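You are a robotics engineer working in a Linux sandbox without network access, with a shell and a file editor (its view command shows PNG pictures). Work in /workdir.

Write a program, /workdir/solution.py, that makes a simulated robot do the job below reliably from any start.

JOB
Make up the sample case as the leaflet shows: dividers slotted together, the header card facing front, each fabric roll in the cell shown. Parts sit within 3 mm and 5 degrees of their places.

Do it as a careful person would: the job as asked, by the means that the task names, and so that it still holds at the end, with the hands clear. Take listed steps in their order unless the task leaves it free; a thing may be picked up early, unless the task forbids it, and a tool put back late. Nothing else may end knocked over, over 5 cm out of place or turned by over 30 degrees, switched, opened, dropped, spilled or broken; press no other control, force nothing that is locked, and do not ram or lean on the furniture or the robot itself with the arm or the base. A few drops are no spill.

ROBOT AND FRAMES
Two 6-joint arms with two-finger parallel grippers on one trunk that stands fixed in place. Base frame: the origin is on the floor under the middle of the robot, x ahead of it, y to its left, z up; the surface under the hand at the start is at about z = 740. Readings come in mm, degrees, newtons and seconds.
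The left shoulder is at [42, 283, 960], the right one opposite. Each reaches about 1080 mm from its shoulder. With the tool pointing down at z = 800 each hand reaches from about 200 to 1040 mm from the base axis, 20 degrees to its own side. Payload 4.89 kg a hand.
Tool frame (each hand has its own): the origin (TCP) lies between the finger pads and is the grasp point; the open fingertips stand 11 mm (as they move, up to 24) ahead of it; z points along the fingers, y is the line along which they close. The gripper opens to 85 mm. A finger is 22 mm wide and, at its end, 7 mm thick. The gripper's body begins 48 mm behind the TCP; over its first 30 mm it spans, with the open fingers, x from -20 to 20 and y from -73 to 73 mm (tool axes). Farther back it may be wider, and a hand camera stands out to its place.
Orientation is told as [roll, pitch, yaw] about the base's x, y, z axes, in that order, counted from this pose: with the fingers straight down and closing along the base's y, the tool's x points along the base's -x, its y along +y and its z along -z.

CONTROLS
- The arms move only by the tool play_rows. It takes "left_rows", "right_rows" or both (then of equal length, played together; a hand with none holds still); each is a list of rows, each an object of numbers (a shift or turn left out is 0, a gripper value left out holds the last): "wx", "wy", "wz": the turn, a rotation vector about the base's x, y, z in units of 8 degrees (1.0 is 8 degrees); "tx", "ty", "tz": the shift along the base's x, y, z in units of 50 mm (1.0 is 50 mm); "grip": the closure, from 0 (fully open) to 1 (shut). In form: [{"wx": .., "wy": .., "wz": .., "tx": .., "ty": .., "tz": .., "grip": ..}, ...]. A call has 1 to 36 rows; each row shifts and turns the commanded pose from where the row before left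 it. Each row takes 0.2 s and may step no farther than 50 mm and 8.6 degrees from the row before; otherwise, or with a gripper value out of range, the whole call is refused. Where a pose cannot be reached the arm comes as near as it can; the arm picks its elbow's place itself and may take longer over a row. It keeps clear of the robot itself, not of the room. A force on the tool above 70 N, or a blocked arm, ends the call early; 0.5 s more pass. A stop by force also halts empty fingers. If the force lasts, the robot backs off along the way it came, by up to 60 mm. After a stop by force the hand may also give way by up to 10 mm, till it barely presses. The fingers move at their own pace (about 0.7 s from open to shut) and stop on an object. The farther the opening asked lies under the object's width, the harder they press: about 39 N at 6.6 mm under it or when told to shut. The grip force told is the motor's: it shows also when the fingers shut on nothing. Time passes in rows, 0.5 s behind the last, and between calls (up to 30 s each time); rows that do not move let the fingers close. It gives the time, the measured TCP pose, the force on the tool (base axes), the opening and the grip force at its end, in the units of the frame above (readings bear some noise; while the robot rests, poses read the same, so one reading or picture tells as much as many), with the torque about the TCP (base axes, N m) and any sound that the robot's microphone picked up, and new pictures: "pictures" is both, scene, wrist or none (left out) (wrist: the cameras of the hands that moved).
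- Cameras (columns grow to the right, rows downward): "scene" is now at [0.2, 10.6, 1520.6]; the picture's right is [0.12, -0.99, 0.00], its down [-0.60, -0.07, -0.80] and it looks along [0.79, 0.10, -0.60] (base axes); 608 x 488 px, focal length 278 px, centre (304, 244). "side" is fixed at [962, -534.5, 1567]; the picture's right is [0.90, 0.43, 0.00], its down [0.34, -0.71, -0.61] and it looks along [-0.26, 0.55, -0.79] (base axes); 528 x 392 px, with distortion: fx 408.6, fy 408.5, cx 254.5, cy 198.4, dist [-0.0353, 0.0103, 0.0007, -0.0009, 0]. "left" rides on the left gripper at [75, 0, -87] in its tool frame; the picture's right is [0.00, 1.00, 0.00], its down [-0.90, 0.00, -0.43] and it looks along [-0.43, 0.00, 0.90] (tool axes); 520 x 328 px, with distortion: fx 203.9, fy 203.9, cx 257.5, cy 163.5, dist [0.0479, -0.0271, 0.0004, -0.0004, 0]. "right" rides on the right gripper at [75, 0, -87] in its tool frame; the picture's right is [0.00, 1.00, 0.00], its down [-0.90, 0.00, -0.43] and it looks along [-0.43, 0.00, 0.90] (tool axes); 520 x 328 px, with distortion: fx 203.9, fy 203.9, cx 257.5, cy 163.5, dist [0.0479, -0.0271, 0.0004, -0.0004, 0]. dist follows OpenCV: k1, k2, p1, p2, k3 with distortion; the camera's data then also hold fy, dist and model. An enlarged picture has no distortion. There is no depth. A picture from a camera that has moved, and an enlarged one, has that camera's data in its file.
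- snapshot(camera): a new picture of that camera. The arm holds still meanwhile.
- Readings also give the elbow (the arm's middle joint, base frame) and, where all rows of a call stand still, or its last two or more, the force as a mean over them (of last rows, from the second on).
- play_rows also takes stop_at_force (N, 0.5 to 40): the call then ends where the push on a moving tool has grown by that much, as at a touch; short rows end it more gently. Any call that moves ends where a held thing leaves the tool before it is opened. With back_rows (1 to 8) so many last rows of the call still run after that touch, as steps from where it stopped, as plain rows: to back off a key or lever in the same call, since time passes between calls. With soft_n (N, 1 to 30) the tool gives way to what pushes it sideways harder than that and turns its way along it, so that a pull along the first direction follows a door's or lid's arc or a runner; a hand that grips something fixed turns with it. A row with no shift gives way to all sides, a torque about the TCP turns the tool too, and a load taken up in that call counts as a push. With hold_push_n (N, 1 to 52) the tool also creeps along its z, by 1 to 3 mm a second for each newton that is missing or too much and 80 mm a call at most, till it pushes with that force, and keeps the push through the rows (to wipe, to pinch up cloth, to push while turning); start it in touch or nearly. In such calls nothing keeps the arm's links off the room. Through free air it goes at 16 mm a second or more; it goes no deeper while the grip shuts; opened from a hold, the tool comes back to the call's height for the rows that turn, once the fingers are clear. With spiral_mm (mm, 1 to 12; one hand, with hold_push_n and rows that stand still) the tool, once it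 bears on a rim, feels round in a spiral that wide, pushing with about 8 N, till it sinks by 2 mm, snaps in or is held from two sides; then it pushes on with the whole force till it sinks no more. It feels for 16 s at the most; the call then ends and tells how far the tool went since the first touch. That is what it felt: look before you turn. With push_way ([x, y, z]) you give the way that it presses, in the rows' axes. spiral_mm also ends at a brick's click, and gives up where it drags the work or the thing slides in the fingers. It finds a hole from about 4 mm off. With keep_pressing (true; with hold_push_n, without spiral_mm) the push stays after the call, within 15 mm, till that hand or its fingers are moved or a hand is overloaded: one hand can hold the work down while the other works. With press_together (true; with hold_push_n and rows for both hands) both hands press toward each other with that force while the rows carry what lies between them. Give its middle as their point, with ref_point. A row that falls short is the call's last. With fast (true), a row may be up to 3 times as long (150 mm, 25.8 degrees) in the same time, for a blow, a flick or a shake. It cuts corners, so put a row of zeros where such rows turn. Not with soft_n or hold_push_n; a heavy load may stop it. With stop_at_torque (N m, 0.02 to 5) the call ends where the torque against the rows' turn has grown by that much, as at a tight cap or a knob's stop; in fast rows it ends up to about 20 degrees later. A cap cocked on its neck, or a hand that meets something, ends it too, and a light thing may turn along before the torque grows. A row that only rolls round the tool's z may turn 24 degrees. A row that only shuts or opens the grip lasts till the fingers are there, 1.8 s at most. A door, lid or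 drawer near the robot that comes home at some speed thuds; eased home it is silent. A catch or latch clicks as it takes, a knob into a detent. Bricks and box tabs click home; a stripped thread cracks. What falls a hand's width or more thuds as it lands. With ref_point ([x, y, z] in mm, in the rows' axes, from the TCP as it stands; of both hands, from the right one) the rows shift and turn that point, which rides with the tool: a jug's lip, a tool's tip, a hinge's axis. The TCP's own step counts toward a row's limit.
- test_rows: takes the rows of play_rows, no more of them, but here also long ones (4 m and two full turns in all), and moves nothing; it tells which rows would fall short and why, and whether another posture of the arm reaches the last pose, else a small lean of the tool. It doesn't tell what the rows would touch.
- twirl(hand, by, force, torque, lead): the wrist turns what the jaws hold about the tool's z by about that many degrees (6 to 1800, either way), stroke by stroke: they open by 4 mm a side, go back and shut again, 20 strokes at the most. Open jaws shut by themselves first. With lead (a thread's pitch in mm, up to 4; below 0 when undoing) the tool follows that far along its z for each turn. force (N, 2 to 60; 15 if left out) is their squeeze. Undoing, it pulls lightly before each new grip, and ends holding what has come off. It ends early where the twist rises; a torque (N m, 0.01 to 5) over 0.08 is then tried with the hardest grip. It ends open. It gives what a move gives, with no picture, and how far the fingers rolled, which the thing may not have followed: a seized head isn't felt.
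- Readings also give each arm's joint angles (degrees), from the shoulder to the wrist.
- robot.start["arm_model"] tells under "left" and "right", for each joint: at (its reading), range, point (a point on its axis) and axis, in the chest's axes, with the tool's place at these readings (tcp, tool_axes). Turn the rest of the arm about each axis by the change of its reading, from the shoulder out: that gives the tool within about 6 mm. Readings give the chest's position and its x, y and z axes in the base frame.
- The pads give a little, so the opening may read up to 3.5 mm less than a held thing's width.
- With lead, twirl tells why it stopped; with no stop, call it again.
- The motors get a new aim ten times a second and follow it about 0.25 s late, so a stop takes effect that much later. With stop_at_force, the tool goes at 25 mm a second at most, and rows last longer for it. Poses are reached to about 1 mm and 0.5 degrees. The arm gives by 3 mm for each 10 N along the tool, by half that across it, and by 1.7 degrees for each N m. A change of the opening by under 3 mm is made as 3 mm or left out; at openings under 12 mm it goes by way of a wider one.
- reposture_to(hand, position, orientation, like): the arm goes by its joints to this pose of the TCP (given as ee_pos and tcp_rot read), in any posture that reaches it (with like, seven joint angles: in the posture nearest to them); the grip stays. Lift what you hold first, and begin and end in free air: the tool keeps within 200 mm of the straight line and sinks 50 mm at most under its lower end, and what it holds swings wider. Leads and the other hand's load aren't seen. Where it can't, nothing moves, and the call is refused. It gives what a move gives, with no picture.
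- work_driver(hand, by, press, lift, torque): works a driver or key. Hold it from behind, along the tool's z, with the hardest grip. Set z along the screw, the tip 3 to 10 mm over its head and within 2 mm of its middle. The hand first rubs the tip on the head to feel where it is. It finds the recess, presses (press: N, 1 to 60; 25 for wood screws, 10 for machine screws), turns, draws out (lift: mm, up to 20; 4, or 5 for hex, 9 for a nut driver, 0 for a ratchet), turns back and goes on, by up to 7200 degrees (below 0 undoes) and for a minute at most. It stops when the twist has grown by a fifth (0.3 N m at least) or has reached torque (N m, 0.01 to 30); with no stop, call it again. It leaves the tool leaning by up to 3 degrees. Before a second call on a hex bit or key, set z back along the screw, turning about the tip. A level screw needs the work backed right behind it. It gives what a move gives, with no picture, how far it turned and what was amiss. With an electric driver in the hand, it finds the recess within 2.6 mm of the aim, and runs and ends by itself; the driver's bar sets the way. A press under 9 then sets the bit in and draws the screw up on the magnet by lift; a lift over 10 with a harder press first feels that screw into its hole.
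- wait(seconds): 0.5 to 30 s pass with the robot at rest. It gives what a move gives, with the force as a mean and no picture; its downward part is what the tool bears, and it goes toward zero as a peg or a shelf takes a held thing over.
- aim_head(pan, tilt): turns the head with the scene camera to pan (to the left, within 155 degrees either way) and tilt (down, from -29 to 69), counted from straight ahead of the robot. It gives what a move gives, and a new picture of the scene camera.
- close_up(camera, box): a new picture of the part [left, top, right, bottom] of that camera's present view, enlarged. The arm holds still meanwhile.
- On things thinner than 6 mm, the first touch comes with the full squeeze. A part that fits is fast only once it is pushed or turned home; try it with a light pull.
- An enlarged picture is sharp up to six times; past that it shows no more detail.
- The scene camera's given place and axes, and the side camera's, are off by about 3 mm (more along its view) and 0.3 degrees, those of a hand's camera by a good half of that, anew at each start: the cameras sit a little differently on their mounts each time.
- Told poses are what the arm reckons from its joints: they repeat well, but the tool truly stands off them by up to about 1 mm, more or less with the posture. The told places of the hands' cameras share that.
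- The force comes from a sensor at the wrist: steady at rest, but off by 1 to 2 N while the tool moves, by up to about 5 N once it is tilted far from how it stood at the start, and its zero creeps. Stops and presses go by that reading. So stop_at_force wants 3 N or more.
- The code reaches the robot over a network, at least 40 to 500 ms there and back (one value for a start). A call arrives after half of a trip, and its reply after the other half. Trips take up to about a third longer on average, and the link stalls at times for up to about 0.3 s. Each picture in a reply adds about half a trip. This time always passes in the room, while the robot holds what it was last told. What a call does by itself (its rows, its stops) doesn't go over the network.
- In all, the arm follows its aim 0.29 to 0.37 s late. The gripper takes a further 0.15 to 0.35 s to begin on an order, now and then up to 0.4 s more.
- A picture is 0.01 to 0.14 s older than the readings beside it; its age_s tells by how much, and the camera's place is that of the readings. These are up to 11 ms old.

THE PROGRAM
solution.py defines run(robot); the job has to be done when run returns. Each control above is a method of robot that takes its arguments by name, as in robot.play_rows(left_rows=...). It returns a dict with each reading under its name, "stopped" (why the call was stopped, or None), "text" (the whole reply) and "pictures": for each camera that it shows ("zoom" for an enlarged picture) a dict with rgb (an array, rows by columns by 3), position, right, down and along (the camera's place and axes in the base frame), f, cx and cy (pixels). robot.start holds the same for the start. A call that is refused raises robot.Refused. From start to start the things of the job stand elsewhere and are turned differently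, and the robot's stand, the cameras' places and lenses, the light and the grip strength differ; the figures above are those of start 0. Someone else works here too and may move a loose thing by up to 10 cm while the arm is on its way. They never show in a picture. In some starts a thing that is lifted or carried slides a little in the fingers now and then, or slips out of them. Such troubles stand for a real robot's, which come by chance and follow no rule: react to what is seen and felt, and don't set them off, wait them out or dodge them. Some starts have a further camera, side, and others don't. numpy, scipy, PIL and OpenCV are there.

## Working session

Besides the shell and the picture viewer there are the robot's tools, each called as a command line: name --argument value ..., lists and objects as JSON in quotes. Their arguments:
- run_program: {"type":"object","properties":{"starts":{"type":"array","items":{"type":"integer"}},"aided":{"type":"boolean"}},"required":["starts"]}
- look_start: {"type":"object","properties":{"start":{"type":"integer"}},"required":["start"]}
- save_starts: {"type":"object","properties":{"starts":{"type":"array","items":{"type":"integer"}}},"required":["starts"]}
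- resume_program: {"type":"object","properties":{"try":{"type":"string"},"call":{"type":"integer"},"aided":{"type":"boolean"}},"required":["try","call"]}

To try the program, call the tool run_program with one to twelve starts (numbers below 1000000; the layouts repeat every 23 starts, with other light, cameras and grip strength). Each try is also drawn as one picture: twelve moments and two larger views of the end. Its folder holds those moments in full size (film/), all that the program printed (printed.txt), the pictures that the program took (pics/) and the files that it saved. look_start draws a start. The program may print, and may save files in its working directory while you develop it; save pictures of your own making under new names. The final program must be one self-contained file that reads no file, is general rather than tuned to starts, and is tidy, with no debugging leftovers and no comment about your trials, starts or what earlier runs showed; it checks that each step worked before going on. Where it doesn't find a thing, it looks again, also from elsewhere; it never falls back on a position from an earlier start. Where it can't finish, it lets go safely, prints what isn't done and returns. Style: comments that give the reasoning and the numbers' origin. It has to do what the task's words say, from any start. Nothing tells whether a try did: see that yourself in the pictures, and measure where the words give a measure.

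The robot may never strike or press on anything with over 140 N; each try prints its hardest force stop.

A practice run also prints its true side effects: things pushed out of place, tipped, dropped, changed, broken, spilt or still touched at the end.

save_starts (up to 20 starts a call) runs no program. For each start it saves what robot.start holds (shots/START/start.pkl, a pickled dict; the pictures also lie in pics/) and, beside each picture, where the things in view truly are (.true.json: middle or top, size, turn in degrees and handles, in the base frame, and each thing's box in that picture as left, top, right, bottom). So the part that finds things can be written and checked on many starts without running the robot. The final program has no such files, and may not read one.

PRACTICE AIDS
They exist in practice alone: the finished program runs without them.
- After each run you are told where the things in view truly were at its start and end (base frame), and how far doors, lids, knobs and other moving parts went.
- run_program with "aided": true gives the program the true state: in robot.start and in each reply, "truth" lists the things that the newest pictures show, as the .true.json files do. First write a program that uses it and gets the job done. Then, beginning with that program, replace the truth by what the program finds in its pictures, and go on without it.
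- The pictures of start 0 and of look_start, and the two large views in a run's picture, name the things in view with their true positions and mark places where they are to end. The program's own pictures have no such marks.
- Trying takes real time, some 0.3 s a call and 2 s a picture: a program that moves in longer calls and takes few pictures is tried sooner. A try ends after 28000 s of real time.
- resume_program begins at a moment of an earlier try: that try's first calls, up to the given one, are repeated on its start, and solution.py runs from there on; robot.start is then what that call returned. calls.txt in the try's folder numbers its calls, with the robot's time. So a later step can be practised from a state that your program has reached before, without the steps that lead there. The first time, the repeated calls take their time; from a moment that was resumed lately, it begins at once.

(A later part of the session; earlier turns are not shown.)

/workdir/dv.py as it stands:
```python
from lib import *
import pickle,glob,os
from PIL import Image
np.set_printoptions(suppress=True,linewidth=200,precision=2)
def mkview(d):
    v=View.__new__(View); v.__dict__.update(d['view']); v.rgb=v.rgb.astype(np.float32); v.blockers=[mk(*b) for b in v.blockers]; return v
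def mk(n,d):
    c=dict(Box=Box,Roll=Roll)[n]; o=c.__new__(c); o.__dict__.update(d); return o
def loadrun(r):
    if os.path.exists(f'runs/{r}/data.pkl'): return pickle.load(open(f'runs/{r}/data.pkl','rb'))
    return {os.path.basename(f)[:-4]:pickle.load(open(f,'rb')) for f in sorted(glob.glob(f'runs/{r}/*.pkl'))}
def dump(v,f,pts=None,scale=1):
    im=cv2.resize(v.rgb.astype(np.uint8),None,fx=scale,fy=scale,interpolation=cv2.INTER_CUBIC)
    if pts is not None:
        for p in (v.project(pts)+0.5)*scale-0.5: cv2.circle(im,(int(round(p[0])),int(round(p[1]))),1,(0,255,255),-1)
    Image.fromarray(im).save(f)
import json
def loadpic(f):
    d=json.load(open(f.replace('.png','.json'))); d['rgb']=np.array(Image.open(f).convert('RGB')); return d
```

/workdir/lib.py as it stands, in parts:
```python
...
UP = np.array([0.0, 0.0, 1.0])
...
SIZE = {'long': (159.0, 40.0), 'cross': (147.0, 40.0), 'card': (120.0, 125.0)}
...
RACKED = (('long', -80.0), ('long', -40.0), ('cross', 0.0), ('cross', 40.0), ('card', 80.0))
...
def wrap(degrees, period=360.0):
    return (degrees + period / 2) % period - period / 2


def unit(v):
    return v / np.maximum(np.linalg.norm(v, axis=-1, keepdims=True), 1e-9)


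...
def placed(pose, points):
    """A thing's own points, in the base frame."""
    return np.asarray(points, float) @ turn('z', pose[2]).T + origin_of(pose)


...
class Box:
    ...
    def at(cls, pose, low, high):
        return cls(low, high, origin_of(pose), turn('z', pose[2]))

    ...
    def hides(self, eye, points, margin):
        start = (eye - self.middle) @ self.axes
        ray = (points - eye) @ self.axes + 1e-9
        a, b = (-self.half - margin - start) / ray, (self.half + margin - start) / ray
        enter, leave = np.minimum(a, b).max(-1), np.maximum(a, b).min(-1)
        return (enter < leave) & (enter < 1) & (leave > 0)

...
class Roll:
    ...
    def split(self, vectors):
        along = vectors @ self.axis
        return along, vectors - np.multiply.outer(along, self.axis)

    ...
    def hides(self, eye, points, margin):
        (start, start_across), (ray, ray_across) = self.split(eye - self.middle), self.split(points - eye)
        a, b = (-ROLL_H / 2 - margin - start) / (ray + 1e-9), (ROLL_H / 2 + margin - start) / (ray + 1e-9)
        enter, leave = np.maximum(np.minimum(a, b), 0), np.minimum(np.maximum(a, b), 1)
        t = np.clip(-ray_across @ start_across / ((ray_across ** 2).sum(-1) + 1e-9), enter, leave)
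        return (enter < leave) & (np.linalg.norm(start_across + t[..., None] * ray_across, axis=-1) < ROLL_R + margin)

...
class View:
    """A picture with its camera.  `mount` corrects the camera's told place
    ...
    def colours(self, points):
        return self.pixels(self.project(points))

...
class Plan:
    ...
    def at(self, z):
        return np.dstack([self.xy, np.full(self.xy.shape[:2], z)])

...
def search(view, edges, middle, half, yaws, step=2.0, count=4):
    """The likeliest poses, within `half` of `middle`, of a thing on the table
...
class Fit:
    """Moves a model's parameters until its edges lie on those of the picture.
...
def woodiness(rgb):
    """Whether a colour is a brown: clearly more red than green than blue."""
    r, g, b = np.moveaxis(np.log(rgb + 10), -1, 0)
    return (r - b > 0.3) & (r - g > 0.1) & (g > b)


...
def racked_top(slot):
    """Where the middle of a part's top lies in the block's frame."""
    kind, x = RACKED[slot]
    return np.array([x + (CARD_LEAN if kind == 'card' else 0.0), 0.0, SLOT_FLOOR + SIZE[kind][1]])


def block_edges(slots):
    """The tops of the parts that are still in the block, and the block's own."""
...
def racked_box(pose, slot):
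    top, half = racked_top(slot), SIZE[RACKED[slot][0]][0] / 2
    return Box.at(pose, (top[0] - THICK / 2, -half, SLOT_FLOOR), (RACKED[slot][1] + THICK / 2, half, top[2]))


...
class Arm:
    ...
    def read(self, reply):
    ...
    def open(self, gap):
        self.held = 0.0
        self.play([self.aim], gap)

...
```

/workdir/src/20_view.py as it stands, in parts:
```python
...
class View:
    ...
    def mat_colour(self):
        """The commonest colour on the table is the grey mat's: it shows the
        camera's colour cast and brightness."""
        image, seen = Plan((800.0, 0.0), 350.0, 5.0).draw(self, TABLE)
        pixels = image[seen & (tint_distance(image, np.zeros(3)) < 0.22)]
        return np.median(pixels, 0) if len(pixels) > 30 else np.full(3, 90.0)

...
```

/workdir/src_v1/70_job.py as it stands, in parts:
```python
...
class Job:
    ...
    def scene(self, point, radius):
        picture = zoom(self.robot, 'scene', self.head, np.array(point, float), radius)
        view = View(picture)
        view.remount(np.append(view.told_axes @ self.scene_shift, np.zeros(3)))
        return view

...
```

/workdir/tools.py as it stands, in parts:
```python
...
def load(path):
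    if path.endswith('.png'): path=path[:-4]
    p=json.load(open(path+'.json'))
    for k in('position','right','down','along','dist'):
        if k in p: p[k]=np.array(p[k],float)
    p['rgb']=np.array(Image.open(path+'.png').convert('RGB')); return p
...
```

View /workdir/v/a.png

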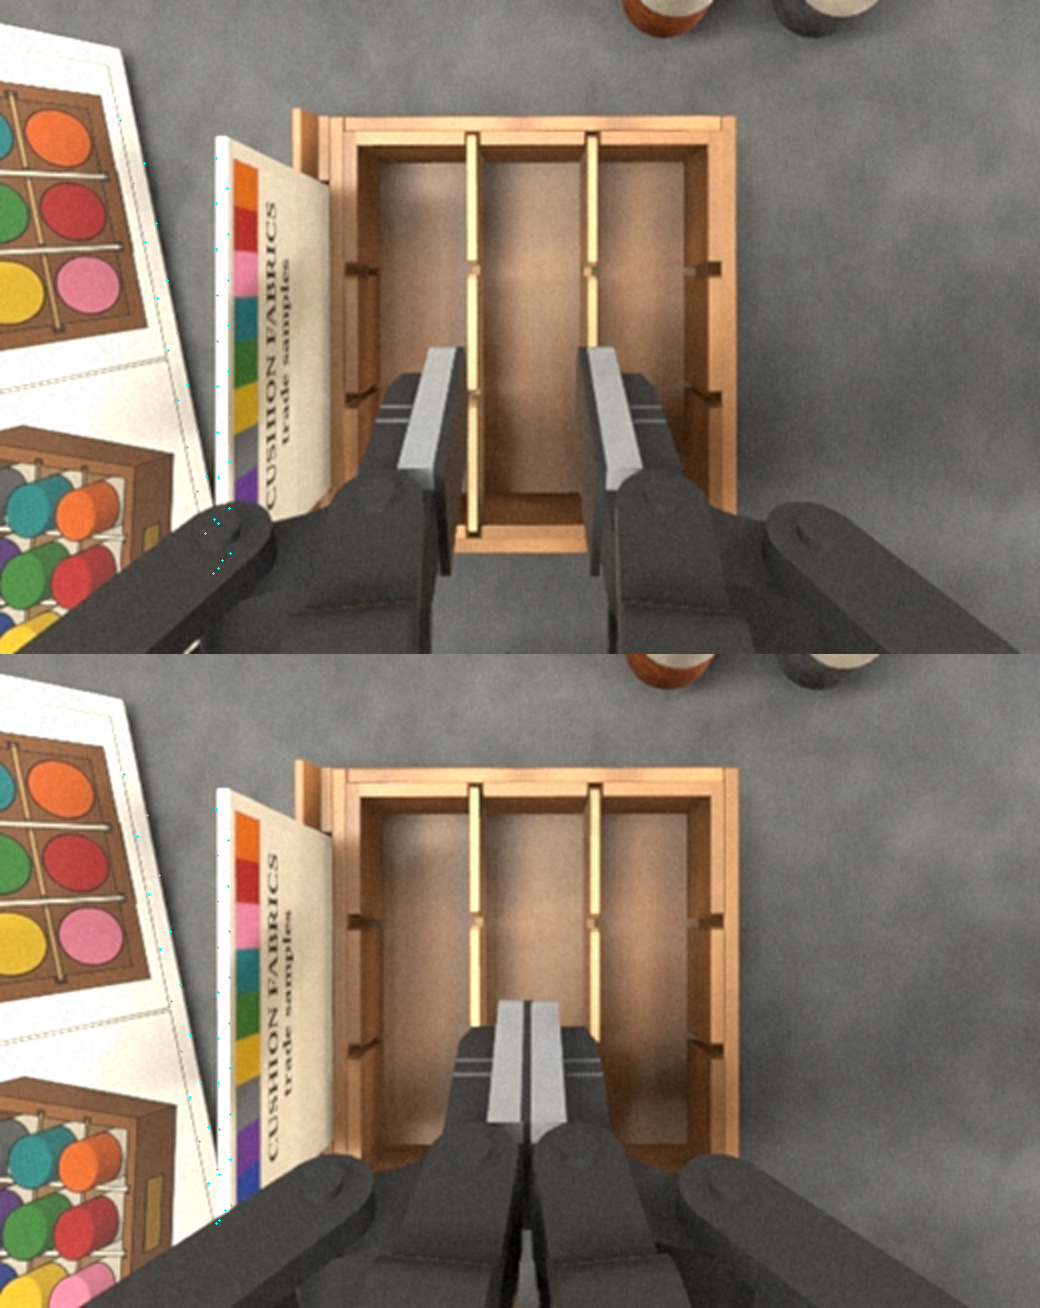

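```bash
cd /workdir; grep -h "^seated cross" runs/01[89]*/log.txt runs/02[01]*/log.txt | sort | uniq | head; ls shots/0 shots/0/pics; python3 - <<'E'
import json,glob
t=json.load(open(glob.glob('shots/0/pics/*scene.true.json')[0]))
t=t['things'] if isinstance(t,dict) else t
for x in t: print(x)
E
for r in 010_start46 013_start62 023_start70 024_start81; do head -8 runs/$r/calls.txt | tr '\n' ';'; ls runs/$r/pics | grep png | head -9 | tr '\n' ' '; echo; done
```

```text
seated cross [13.49 39.16] 1.0 58 [0.12 0.17]
seated cross [14.32 39.58] 1.0 64 [0.12 0.14]
seated cross [15.13 40.71] 1.0 64 [0.11 0.14]
seated cross [15.47 42.22] 1.0 64 [0.11 0.13]
seated cross [15.54 42.14] 1.0 62 [0.12 0.14]
seated cross [15.55 42.07] 1.0 62 [0.12 0.14]
seated cross [16.08 42.38] 1.0 62 [0.11 0.14]
shots/0:
pics
start.pkl

shots/0/pics:
000_left.json
000_left.png
000_left.true.json
000_right.json
000_right.png
000_right.true.json
000_scene.json
000_scene.png
000_scene.true.json
000_side.json
000_side.png
000_side.true.json
{'name': 'sample case', 'centre': [789.0, -10.0, 769.0], 'size': [172.0, 170.0, 59.0], 'yaw': -101.0, 'tilt': 0, 'foot_top_z': [740.0, 799.0], 'box': [306, 254, 360, 303]}
{'name': 'long divider', 'centre': [647.0, 182.0, 768.0], 'size': [159.0, 3.0, 40.0], 'yaw': -57.0, 'tilt': 0, 'foot_top_z': [748.0, 788.0], 'box': [256, 289, 298, 312]}
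{'name': 'cross divider', 'centre': [714.0, 226.0, 768.0], 'size': [147.0, 3.0, 40.0], 'yaw': -57.0, 'tilt': 0, 'foot_top_z': [748.0, 788.0], 'box': [250, 276, 288, 296]}
{'name': 'long divider', 'centre': [680.0, 204.0, 768.0], 'size': [159.0, 3.0, 40.0], 'yaw': -57.0, 'tilt': 0, 'foot_top_z': [748.0, 788.0], 'box': [252, 282, 294, 304]}
{'name': 'cross divider', 'centre': [747.0, 248.0, 768.0], 'size': [147.0, 3.0, 40.0], 'yaw': -57.0, 'tilt': 0, 'foot_top_z': [748.0, 788.0], 'box': [247, 269, 284, 289]}
{'name': 'header card', 'centre': [778.0, 269.0, 810.0], 'size': [120.0, 3.0, 125.0], 'yaw': -57.0, 'tilt': 3, 'foot_top_z': [748.0, 873.0], 'box': [245, 248, 277, 280]}
{'name': 'fabric roll', 'centre': [735.0, -219.0, 775.0], 'size': [40.0, 40.0, 70.0], 'yaw': -89.0, 'tilt': 0, 'foot_top_z': [740.0, 810.0], 'box': [384, 280, 399, 301]}
{'name': 'fabric roll', 'centre': [891.0, -292.0, 775.0], 'size': [40.0, 40.0, 70.0], 'yaw': -79.0, 'tilt': 0, 'foot_top_z': [740.0, 810.0], 'box': [398, 255, 412, 274]}
{'name': 'fabric roll', 'centre': [646.0, -127.0, 775.0], 'size': [40.0, 40.0, 70.0], 'yaw': -95.0, 'tilt': 0, 'foot_top_z': [740.0, 810.0], 'box': [360, 297, 374, 319]}
{'name': 'fabric roll', 'centre': [831.0, -163.0, 775.0], 'size': [40.0, 40.0, 70.0], 'yaw': -94.0, 'tilt': 0, 'foot_top_z': [740.0, 810.0], 'box': [367, 262, 380, 281]}
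{'name': 'fabric roll', 'centre': [611.0, -289.0, 775.0], 'size': [40.0, 40.0, 70.0], 'yaw': -86.0, 'tilt': 0, 'foot_top_z': [740.0, 810.0], 'box': [410, 309, 427, 332]}
{'name': 'fabric roll', 'centre': [931.0, -217.0, 775.0], 'size': [40.0, 40.0, 70.0], 'yaw': -113.0, 'tilt': 0, 'foot_top_z': [740.0, 810.0], 'box': [379, 247, 391, 266]}
{'name': 'fabric roll', 'centre': [619.0, -230.0, 775.0], 'size': [40.0, 40.0, 70.0], 'yaw': -87.0, 'tilt': 0, 'foot_top_z': [740.0, 810.0], 'box': [391, 306, 408, 329]}
{'name': 'fabric roll', 'centre': [683.0, -308.0, 775.0], 'size': [40.0, 40.0, 70.0], 'yaw': 111.0, 'tilt': 0, 'foot_top_z': [740.0, 810.0], 'box': [411, 293, 428, 313]}
{'name': 'fabric roll', 'centre': [721.0, -163.0, 775.0], 'size': [40.0, 40.0, 70.0], 'yaw': -92.0, 'tilt': 0, 'foot_top_z': [740.0, 810.0], 'box': [369, 282, 383, 303]}
{'name': 'slotted block', 'centre': [714.0, 226.0, 750.0], 'size': [100.0, 200.0, 20.0], 'yaw': -57.0, 'tilt': 0, 'foot_top_z': [740.0, 760.0], 'box': [251, 271, 293, 314]}
1 3.0 s play_rows;2 5.9 s play_rows;3 7.5 s aim_head;4 8.2 s close_up;5 11.8 s close_up;6 15.6 s close_up;7 20.8 s play_rows;8 21.3 s close_up;000_left.png 000_right.png 000_scene.png 000_side.png 004_scene.png 005_zoom.png 006_zoom.png 007_zoom.png 011_zoom.png 
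1 1.2 s aim_head;2 3.9 s play_rows;3 7.1 s play_rows;4 7.3 s close_up;5 11.4 s close_up;6 15.8 s close_up;7 16.2 s close_up;8 16.8 s close_up;000_left.png 000_right.png 000_scene.png 000_side.png 001_scene.png 005_zoom.png 006_zoom.png 007_zoom.png 009_zoom.png 
1 1.1 s aim_head;2 4.1 s play_rows;3 6.9 s play_rows;4 7.0 s close_up;5 9.5 s close_up;6 12.2 s close_up;7 12.5 s close_up;8 16.9 s play_rows;000_left.png 000_right.png 000_scene.png 000_side.png 001_scene.png 005_zoom.png 006_zoom.png 007_zoom.png 009_zoom.png 
1 1.1 s aim_head;2 4.0 s play_rows;3 6.9 s play_rows;4 7.0 s close_up;5 9.8 s close_up;6 12.7 s close_up;7 13.0 s close_up;8 17.8 s play_rows;000_left.png 000_right.png 000_scene.png 000_side.png 001_scene.png 005_zoom.png 006_zoom.png 007_zoom.png 009_zoom.png 
```

```bash
cd /workdir; cat > t_bset.py <<'E'
from dv import *
import lib, sys, multiprocessing as mp
lib.say=lambda *a:None
def truth(s):
    t=json.load(open(f'shots/{s%23}/pics/000_scene.true.json')); t=t['things'] if isinstance(t,dict) else t
    b=next(x for x in t if x['name']=='slotted block'); return np.array([*b['centre'][:2],wrap(b['yaw']+90,180)])
runs={}
for r in sorted(glob.glob('runs/0[12]*')):
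    if int(r[5:8])>=11 and os.path.exists(r+'/pics/006_zoom.png') and 'close_up' in open(r+'/calls.txt').read().split('\n')[4]: runs[int(r.split('start')[1])]=r
def one(s):
    v=View(loadpic(runs[s]+'/pics/006_zoom.png')); slots=list(range(5)); edges=block_edges(slots); T=truth(s); out=[]
    for pose in search(v, edges, np.array([800.,270.]), 230, np.arange(-70.0, 71.0, 2.0), step=1.5, count=6):
        all_edges = edges.at(pose)
        hidden = np.any([racked_box(pose, slot).hides(v.eye, all_edges.points + 2 * UP, 0.0) for slot in slots], 0)
        fit = Fit(v, edges[~hidden].at, pose, (10.0, 10.0, 5.0), (3.0, 2.0))
        cols=[]
        for slot in slots:
            tops = placed(fit.value, racked_top(slot) + np.outer(np.linspace(-55, 55, 12), (0, 1, 0)))
            cols.append(v.colours(tops))
        out.append(dict(value=fit.value,good=fit.good.sum(),support=fit.support,cols=np.array(cols),err=np.linalg.norm(fit.value[:2]-T[:2])))
    return s,out
with mp.Pool(2) as p: R=dict(p.map(one,list(runs)))
pickle.dump(R,open('v/bset.pkl','wb')); print(len(R))
E
OMP_NUM_THREADS=1 python3 t_bset.py; cat > t_bset2.py <<'E'
from dv import *
R=pickle.load(open('v/bset.pkl','rb'))
want=np.array([1,1,0,0,0],bool)[:,None]
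def old(c): return np.mean([1.0]+list((woodiness(c)==want).mean(1)))
def new(c): return np.mean([1.0]+list(((woodiness(c)==want)|(c[...,0]>245)).mean(1)))
for s,out in R.items():
    tr=[o for o in out if o['err']<12]; wr=[o for o in out if o['err']>=12]
    line=f'{s} '
    for name,f in (('old',lambda o:o['good']*old(o['cols'])**2),('new',lambda o:o['good']*new(o['cols'])**2),('new1',lambda o:o['good']*new(o['cols'])),('g',lambda o:o['good'])):
        t=max(tr,key=f); w=max(wr,key=f); line+=f"| {name} {f(w)/f(t):.2f} (e{w['err']:.0f}) "
    print(line,f"sup {t['support']:.2f} wrong {max(o['support'] for o in wr):.2f} e {t['err']:.1f} agree {new(t['cols']):.2f}")
E
python3 t_bset2.py
```

```text
Traceback (most recent call last):
  File "/workdir/t_bset.py", line 22, in <module>
    with mp.Pool(2) as p: R=dict(p.map(one,list(runs)))
                            ~~~~^^^^^^^^^^^^^^^^^^^^^^^
TypeError: cannot convert dictionary update sequence element #6 to a sequence
Traceback (most recent call last):
  File "/workdir/t_bset2.py", line 2, in <module>
    R=pickle.load(open('v/bset.pkl','rb'))
                  ~~~~^^^^^^^^^^^^^^^^^^^
FileNotFoundError: [Errno 2] No such file or directory: 'v/bset.pkl'
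```

```bash
cd /workdir; python3 - <<'E'
import re
s=open('t_bset.py').read()
s=s.replace("""    t=json.load(open(f'shots/{s%23}/pics/000_scene.true.json')); t=t['things'] if isinstance(t,dict) else t
    b=next(x for x in t if x['name']=='slotted block'); return np.array([*b['centre'][:2],wrap(b['yaw']+90,180)])""",
"""    t=[]
    for f in glob.glob(f'shots/{s%23}/pics/*.true.json'):
        u=json.load(open(f)); t+=u['things'] if isinstance(u,dict) else u
    b=[x for x in t if x['name']=='slotted block']
    if b: return np.array(b[0]['centre'][:2])
    b=[x for x in t if x['name']=='long divider']; c=[x for x in t if x['name']=='header card']
    l=np.unique(np.array([x['centre'][:2] for x in b]),axis=0).mean(0); c=np.array(c[0]['centre'][:2]); return l+60*unit(c-l)""")
open('t_bset.py','w').write(s)
E
OMP_NUM_THREADS=1 python3 t_bset.py;python3 t_bset2.py
```

```text
45
52 | old 0.55 (e44) | new 0.60 (e44) | new1 0.64 (e39) | g 0.79 (e39)  sup 0.88 wrong 0.69 e 2.1 agree 0.99
53 | old 0.99 (e31) | new 0.85 (e31) | new1 0.86 (e31) | g 0.88 (e31)  sup 0.85 wrong 0.74 e 8.7 agree 0.99
54 | old 0.89 (e18) | new 0.88 (e16) | new1 0.88 (e16) | g 0.88 (e16)  sup 0.83 wrong 0.73 e 1.0 agree 1.00
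55 | old 0.47 (e37) | new 0.47 (e37) | new1 0.57 (e37) | g 0.68 (e37)  sup 0.90 wrong 0.62 e 7.7 agree 1.00
56 | old 0.67 (e41) | new 0.73 (e41) | new1 0.73 (e41) | g 0.73 (e41)  sup 0.91 wrong 0.67 e 7.2 agree 1.00
57 | old 0.74 (e19) | new 0.81 (e19) | new1 0.81 (e19) | g 0.81 (e19)  sup 0.93 wrong 0.76 e 2.0 agree 1.00
58 | old 0.44 (e45) | new 0.51 (e45) | new1 0.60 (e45) | g 0.71 (e45)  sup 0.91 wrong 0.64 e 5.7 agree 1.00
59 | old 0.52 (e49) | new 0.52 (e49) | new1 0.61 (e49) | g 0.74 (e41)  sup 0.91 wrong 0.67 e 2.4 agree 1.00
60 | old 0.94 (e16) | new 0.91 (e16) | new1 0.91 (e16) | g 0.91 (e16)  sup 0.89 wrong 0.81 e 7.0 agree 1.00
61 | old 0.89 (e15) | new 0.89 (e15) | new1 0.89 (e15) | g 0.89 (e15)  sup 0.89 wrong 0.79 e 9.1 agree 1.00
62 | old 0.79 (e29) | new 0.80 (e19) | new1 0.81 (e19) | g 0.82 (e19)  sup 0.92 wrong 0.76 e 4.6 agree 1.00
63 | old 0.61 (e22) | new 0.67 (e45) | new1 0.71 (e22) | g 0.81 (e22)  sup 0.92 wrong 0.74 e 5.2 agree 1.00
64 | old 0.86 (e38) | new 0.85 (e38) | new1 0.86 (e38) | g 0.86 (e38)  sup 0.86 wrong 0.74 e 8.2 agree 0.89
65 | old 0.79 (e17) | new 0.86 (e17) | new1 0.86 (e17) | g 0.86 (e17)  sup 0.85 wrong 0.73 e 1.0 agree 1.00
66 | old 0.57 (e55) | new 0.57 (e55) | new1 0.65 (e40) | g 0.76 (e40)  sup 0.95 wrong 0.71 e 0.1 agree 0.89
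67 | old 0.78 (e36) | new 0.68 (e46) | new1 0.70 (e46) | g 0.72 (e46)  sup 0.95 wrong 0.69 e 12.0 agree 0.97
68 | old 0.65 (e30) | new 0.75 (e50) | new1 0.77 (e30) | g 0.84 (e30)  sup 0.79 wrong 0.65 e 9.9 agree 1.00
69 | old 0.52 (e47) | new 0.53 (e42) | new1 0.61 (e42) | g 0.71 (e42)  sup 0.96 wrong 0.67 e 4.3 agree 1.00
46 | old 0.79 (e21) | new 0.79 (e21) | new1 0.81 (e21) | g 0.83 (e21)  sup 0.91 wrong 0.76 e 4.3 agree 0.99
47 | old 0.54 (e41) | new 0.64 (e39) | new1 0.66 (e41) | g 0.70 (e41)  sup 0.90 wrong 0.62 e 1.5 agree 1.00
48 | old 0.52 (e50) | new 0.52 (e50) | new1 0.59 (e50) | g 0.79 (e43)  sup 0.84 wrong 0.67 e 6.6 agree 1.00
49 | old 0.54 (e39) | new 0.65 (e42) | new1 0.66 (e42) | g 0.67 (e42)  sup 0.91 wrong 0.62 e 6.2 agree 1.00
50 | old 0.84 (e33) | new 0.75 (e17) | new1 0.78 (e17) | g 0.81 (e17)  sup 0.95 wrong 0.77 e 8.0 agree 1.00
51 | old 0.79 (e29) | new 0.79 (e29) | new1 0.81 (e29) | g 0.84 (e29)  sup 0.90 wrong 0.76 e 2.7 agree 1.00
70 | old 0.87 (e18) | new 0.87 (e18) | new1 0.87 (e18) | g 0.87 (e18)  sup 0.91 wrong 0.79 e 7.2 agree 1.00
71 | old 0.53 (e62) | new 0.70 (e36) | new1 0.72 (e36) | g 0.74 (e36)  sup 0.89 wrong 0.66 e 6.9 agree 0.99
72 | old 0.36 (e46) | new 0.45 (e46) | new1 0.55 (e46) | g 0.67 (e46)  sup 0.93 wrong 0.62 e 6.2 agree 1.00
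73 | old 0.78 (e24) | new 0.78 (e24) | new1 0.80 (e24) | g 0.82 (e24)  sup 0.88 wrong 0.72 e 9.8 agree 1.00
74 | old 0.85 (e26) | new 0.85 (e26) | new1 0.85 (e26) | g 0.85 (e26)  sup 0.93 wrong 0.78 e 5.9 agree 1.00
75 | old 0.50 (e35) | new 0.61 (e35) | new1 0.68 (e35) | g 0.75 (e35)  sup 0.94 wrong 0.70 e 5.4 agree 1.00
76 | old 0.92 (e44) | new 0.70 (e31) | new1 0.74 (e31) | g 0.78 (e31)  sup 0.90 wrong 0.70 e 3.7 agree 1.00
77 | old 0.77 (e35) | new 0.77 (e35) | new1 0.79 (e35) | g 0.81 (e35)  sup 0.85 wrong 0.69 e 9.6 agree 1.00
78 | old 0.53 (e55) | new 0.66 (e30) | new1 0.66 (e30) | g 0.66 (e30)  sup 0.95 wrong 0.63 e 10.1 agree 1.00
79 | old 0.92 (e30) | new 0.84 (e21) | new1 0.84 (e21) | g 0.84 (e21)  sup 0.92 wrong 0.77 e 4.9 agree 1.00Traceback (most recent call last):
  File "/workdir/t_bset2.py", line 10, in <module>
    t=max(tr,key=f); w=max(wr,key=f); line+=f"| {name} {f(w)/f(t):.2f} (e{w['err']:.0f}) "
ValueError: max() iterable argument is empty
```

```bash
cd /workdir; python3 - <<'E'
s=open('t_bset.py').read()
s=s.replace("np.linspace(-55, 55, 12)","np.linspace(-1, 1, 30)*(SIZE[RACKED[slot][0]][0]/2-3)").replace("cols=np.array(cols),","cols=np.array(cols),mat=v.mat_colour(),")
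open('t_bset.py','w').write(s)
E
OMP_NUM_THREADS=1 python3 t_bset.py; cat > t_bset2.py <<'E'
from dv import *
R=pickle.load(open('v/bset.pkl','rb'))
want=np.array([1,1,0,0,0],bool)[:,None]
def new(o):
    c=o['cols']; return np.mean([1.0]+list((((woodiness(c)==want)|(c[...,0]>245))&(c[...,0]>1.5*o['mat'][0])).mean(1)))
def bright(o):
    c=o['cols']; return np.mean([1.0]+list((c[...,0]>1.5*o['mat'][0]).mean(1)))
rows=[]
for s,out in R.items():
    e=min(o['err'] for o in out); best=min(out,key=lambda o:o['err'])
    tr=[o for o in out if np.linalg.norm((o['value']-best['value'])[:2])<6]; wr=[o for o in out if not any(o is t for t in tr)]
    line=f'{s} '; row=[]
    for name,f in (('new2',lambda o:o['good']*new(o)**2),('br2',lambda o:o['good']*bright(o)**2),('g',lambda o:o['good'])):
        t=max(tr,key=f); w=max(wr,key=f); line+=f"| {name} {f(w)/f(t):.2f} (e{w['err']:.0f}) "; row.append(f(w)/f(t))
    rows.append(row)
    if max(row[:2])>0.7 or new(t)<0.9: print(line,f"sup {t['support']:.2f} wrong {max(o['support'] for o in wr):.2f} e {t['err']:.1f} agree {new(t):.2f} {bright(t):.2f}",t['mat'])
print(np.max(rows,0),np.mean(rows,0))
E
python3 t_bset2.py
```

```text
45
54 | new2 0.74 (e16) | br2 0.74 (e16) | g 0.88 (e16)  sup 0.83 wrong 0.73 e 1.0 agree 0.98 0.98 [107.5   99.29  87.12]
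60 | new2 0.82 (e16) | br2 0.84 (e16) | g 0.91 (e16)  sup 0.89 wrong 0.81 e 7.0 agree 0.97 0.97 [110.03 112.75 109.35]
61 | new2 0.79 (e15) | br2 0.80 (e15) | g 0.89 (e15)  sup 0.89 wrong 0.79 e 9.1 agree 0.97 0.97 [104.04  98.52  87.63]
64 | new2 0.76 (e11) | br2 0.74 (e11) | g 0.89 (e11)  sup 0.86 wrong 0.77 e 8.2 agree 0.86 0.95 [93.3  97.24 92.4 ]
65 | new2 0.71 (e17) | br2 0.71 (e17) | g 0.86 (e17)  sup 0.85 wrong 0.73 e 1.0 agree 0.98 0.98 [102.76  98.94  91.15]
66 | new2 0.35 (e55) | br2 0.41 (e40) | g 0.76 (e40)  sup 0.95 wrong 0.71 e 0.1 agree 0.84 0.99 [ 98.71 100.56  90.94]
77 | new2 1.20 (e10) | br2 1.18 (e10) | g 1.09 (e10)  sup 0.78 wrong 0.85 e 4.8 agree 0.89 0.90 [73.01 69.99 62.81]
87 | new2 0.72 (e19) | br2 0.71 (e19) | g 0.86 (e19)  sup 0.90 wrong 0.77 e 3.6 agree 0.92 0.98 [105.24 106.41  98.12]
88 | new2 0.76 (e14) | br2 0.77 (e14) | g 0.91 (e14)  sup 0.83 wrong 0.76 e 1.9 agree 0.95 0.95 [130.07 136.85 131.99]
89 | new2 0.72 (e16) | br2 0.73 (e16) | g 0.87 (e16)  sup 0.94 wrong 0.82 e 5.3 agree 0.97 0.98 [109.43 113.88 108.75]
[1.2  1.18 1.09] [0.57 0.59 0.8 ]
```

```bash
cd /workdir; for r in runs/0{07,08,09,10,11,12,13,14,23,24}_*; do grep -H "^DROP" $r/log.txt 2>/dev/null | cut -c6-150 | sed 's/log.txt://'; done
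```

```text
011_start52/DROP right [ 822.8 -265.4  970.6    0.1  -28.    13.5] t: 231.9
011_start52/DROP right [ 747.6 -197.5  971.2   -0.5  -27.9   41.5] t: 448.0
011_start59/DROP right [1029.5 -217.5  955.9   -0.1  -27.7   12.3] t: 254.0
012_start53/DROP left [907.4 196.  820.6   0.1   0.1  88. ] from [872.3 197.1 795.4] 2.7 stopped in row 3 (left hand): the held thing lef
012_start53/DROP right [ 700.7 -159.1  903.1    0.1  -28.    25.9] from [ 666.8 -252.5  814.4] 3.0 stopped in row 5 (right hand): the hel
013_start62/DROP left [805.9 139.6 814.4   0.2   0.2  92.5] from [710.2 372.1 794.8] 16.0 stopped in row 5 (left hand): the held thing le
024_start73/DROP left [807.   82.7 871.9   0.2  -0.1 100.9] from [772.6 181.2 795.4] 3.5 stopped in row 5 (left hand): the held thing lef
024_start73/DROP left [846.6 -18.9 810.3   0.    0.2  96.5] from [773.5 181.6 796. ] 17.6 stopped in row 10 (left hand): the force on the
024_start87/DROP right [722.   74.2 905.1   0.1 -27.3  49.9] from [628.7  78.8 814.9] 3.0 stopped in row 5 (right hand): the held thing l
024_start90/DROP left [712.1 382.  819.7   0.1   0.1  69.2] from [712.2 382.  795. ] 1.3 None None
024_start90/DROP left [827.9 310.  871.7   0.1  -0.4  56.6] from [826.8 343.8 795.3] 2.8 stopped in row 4 (left hand): the held thing lef
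```

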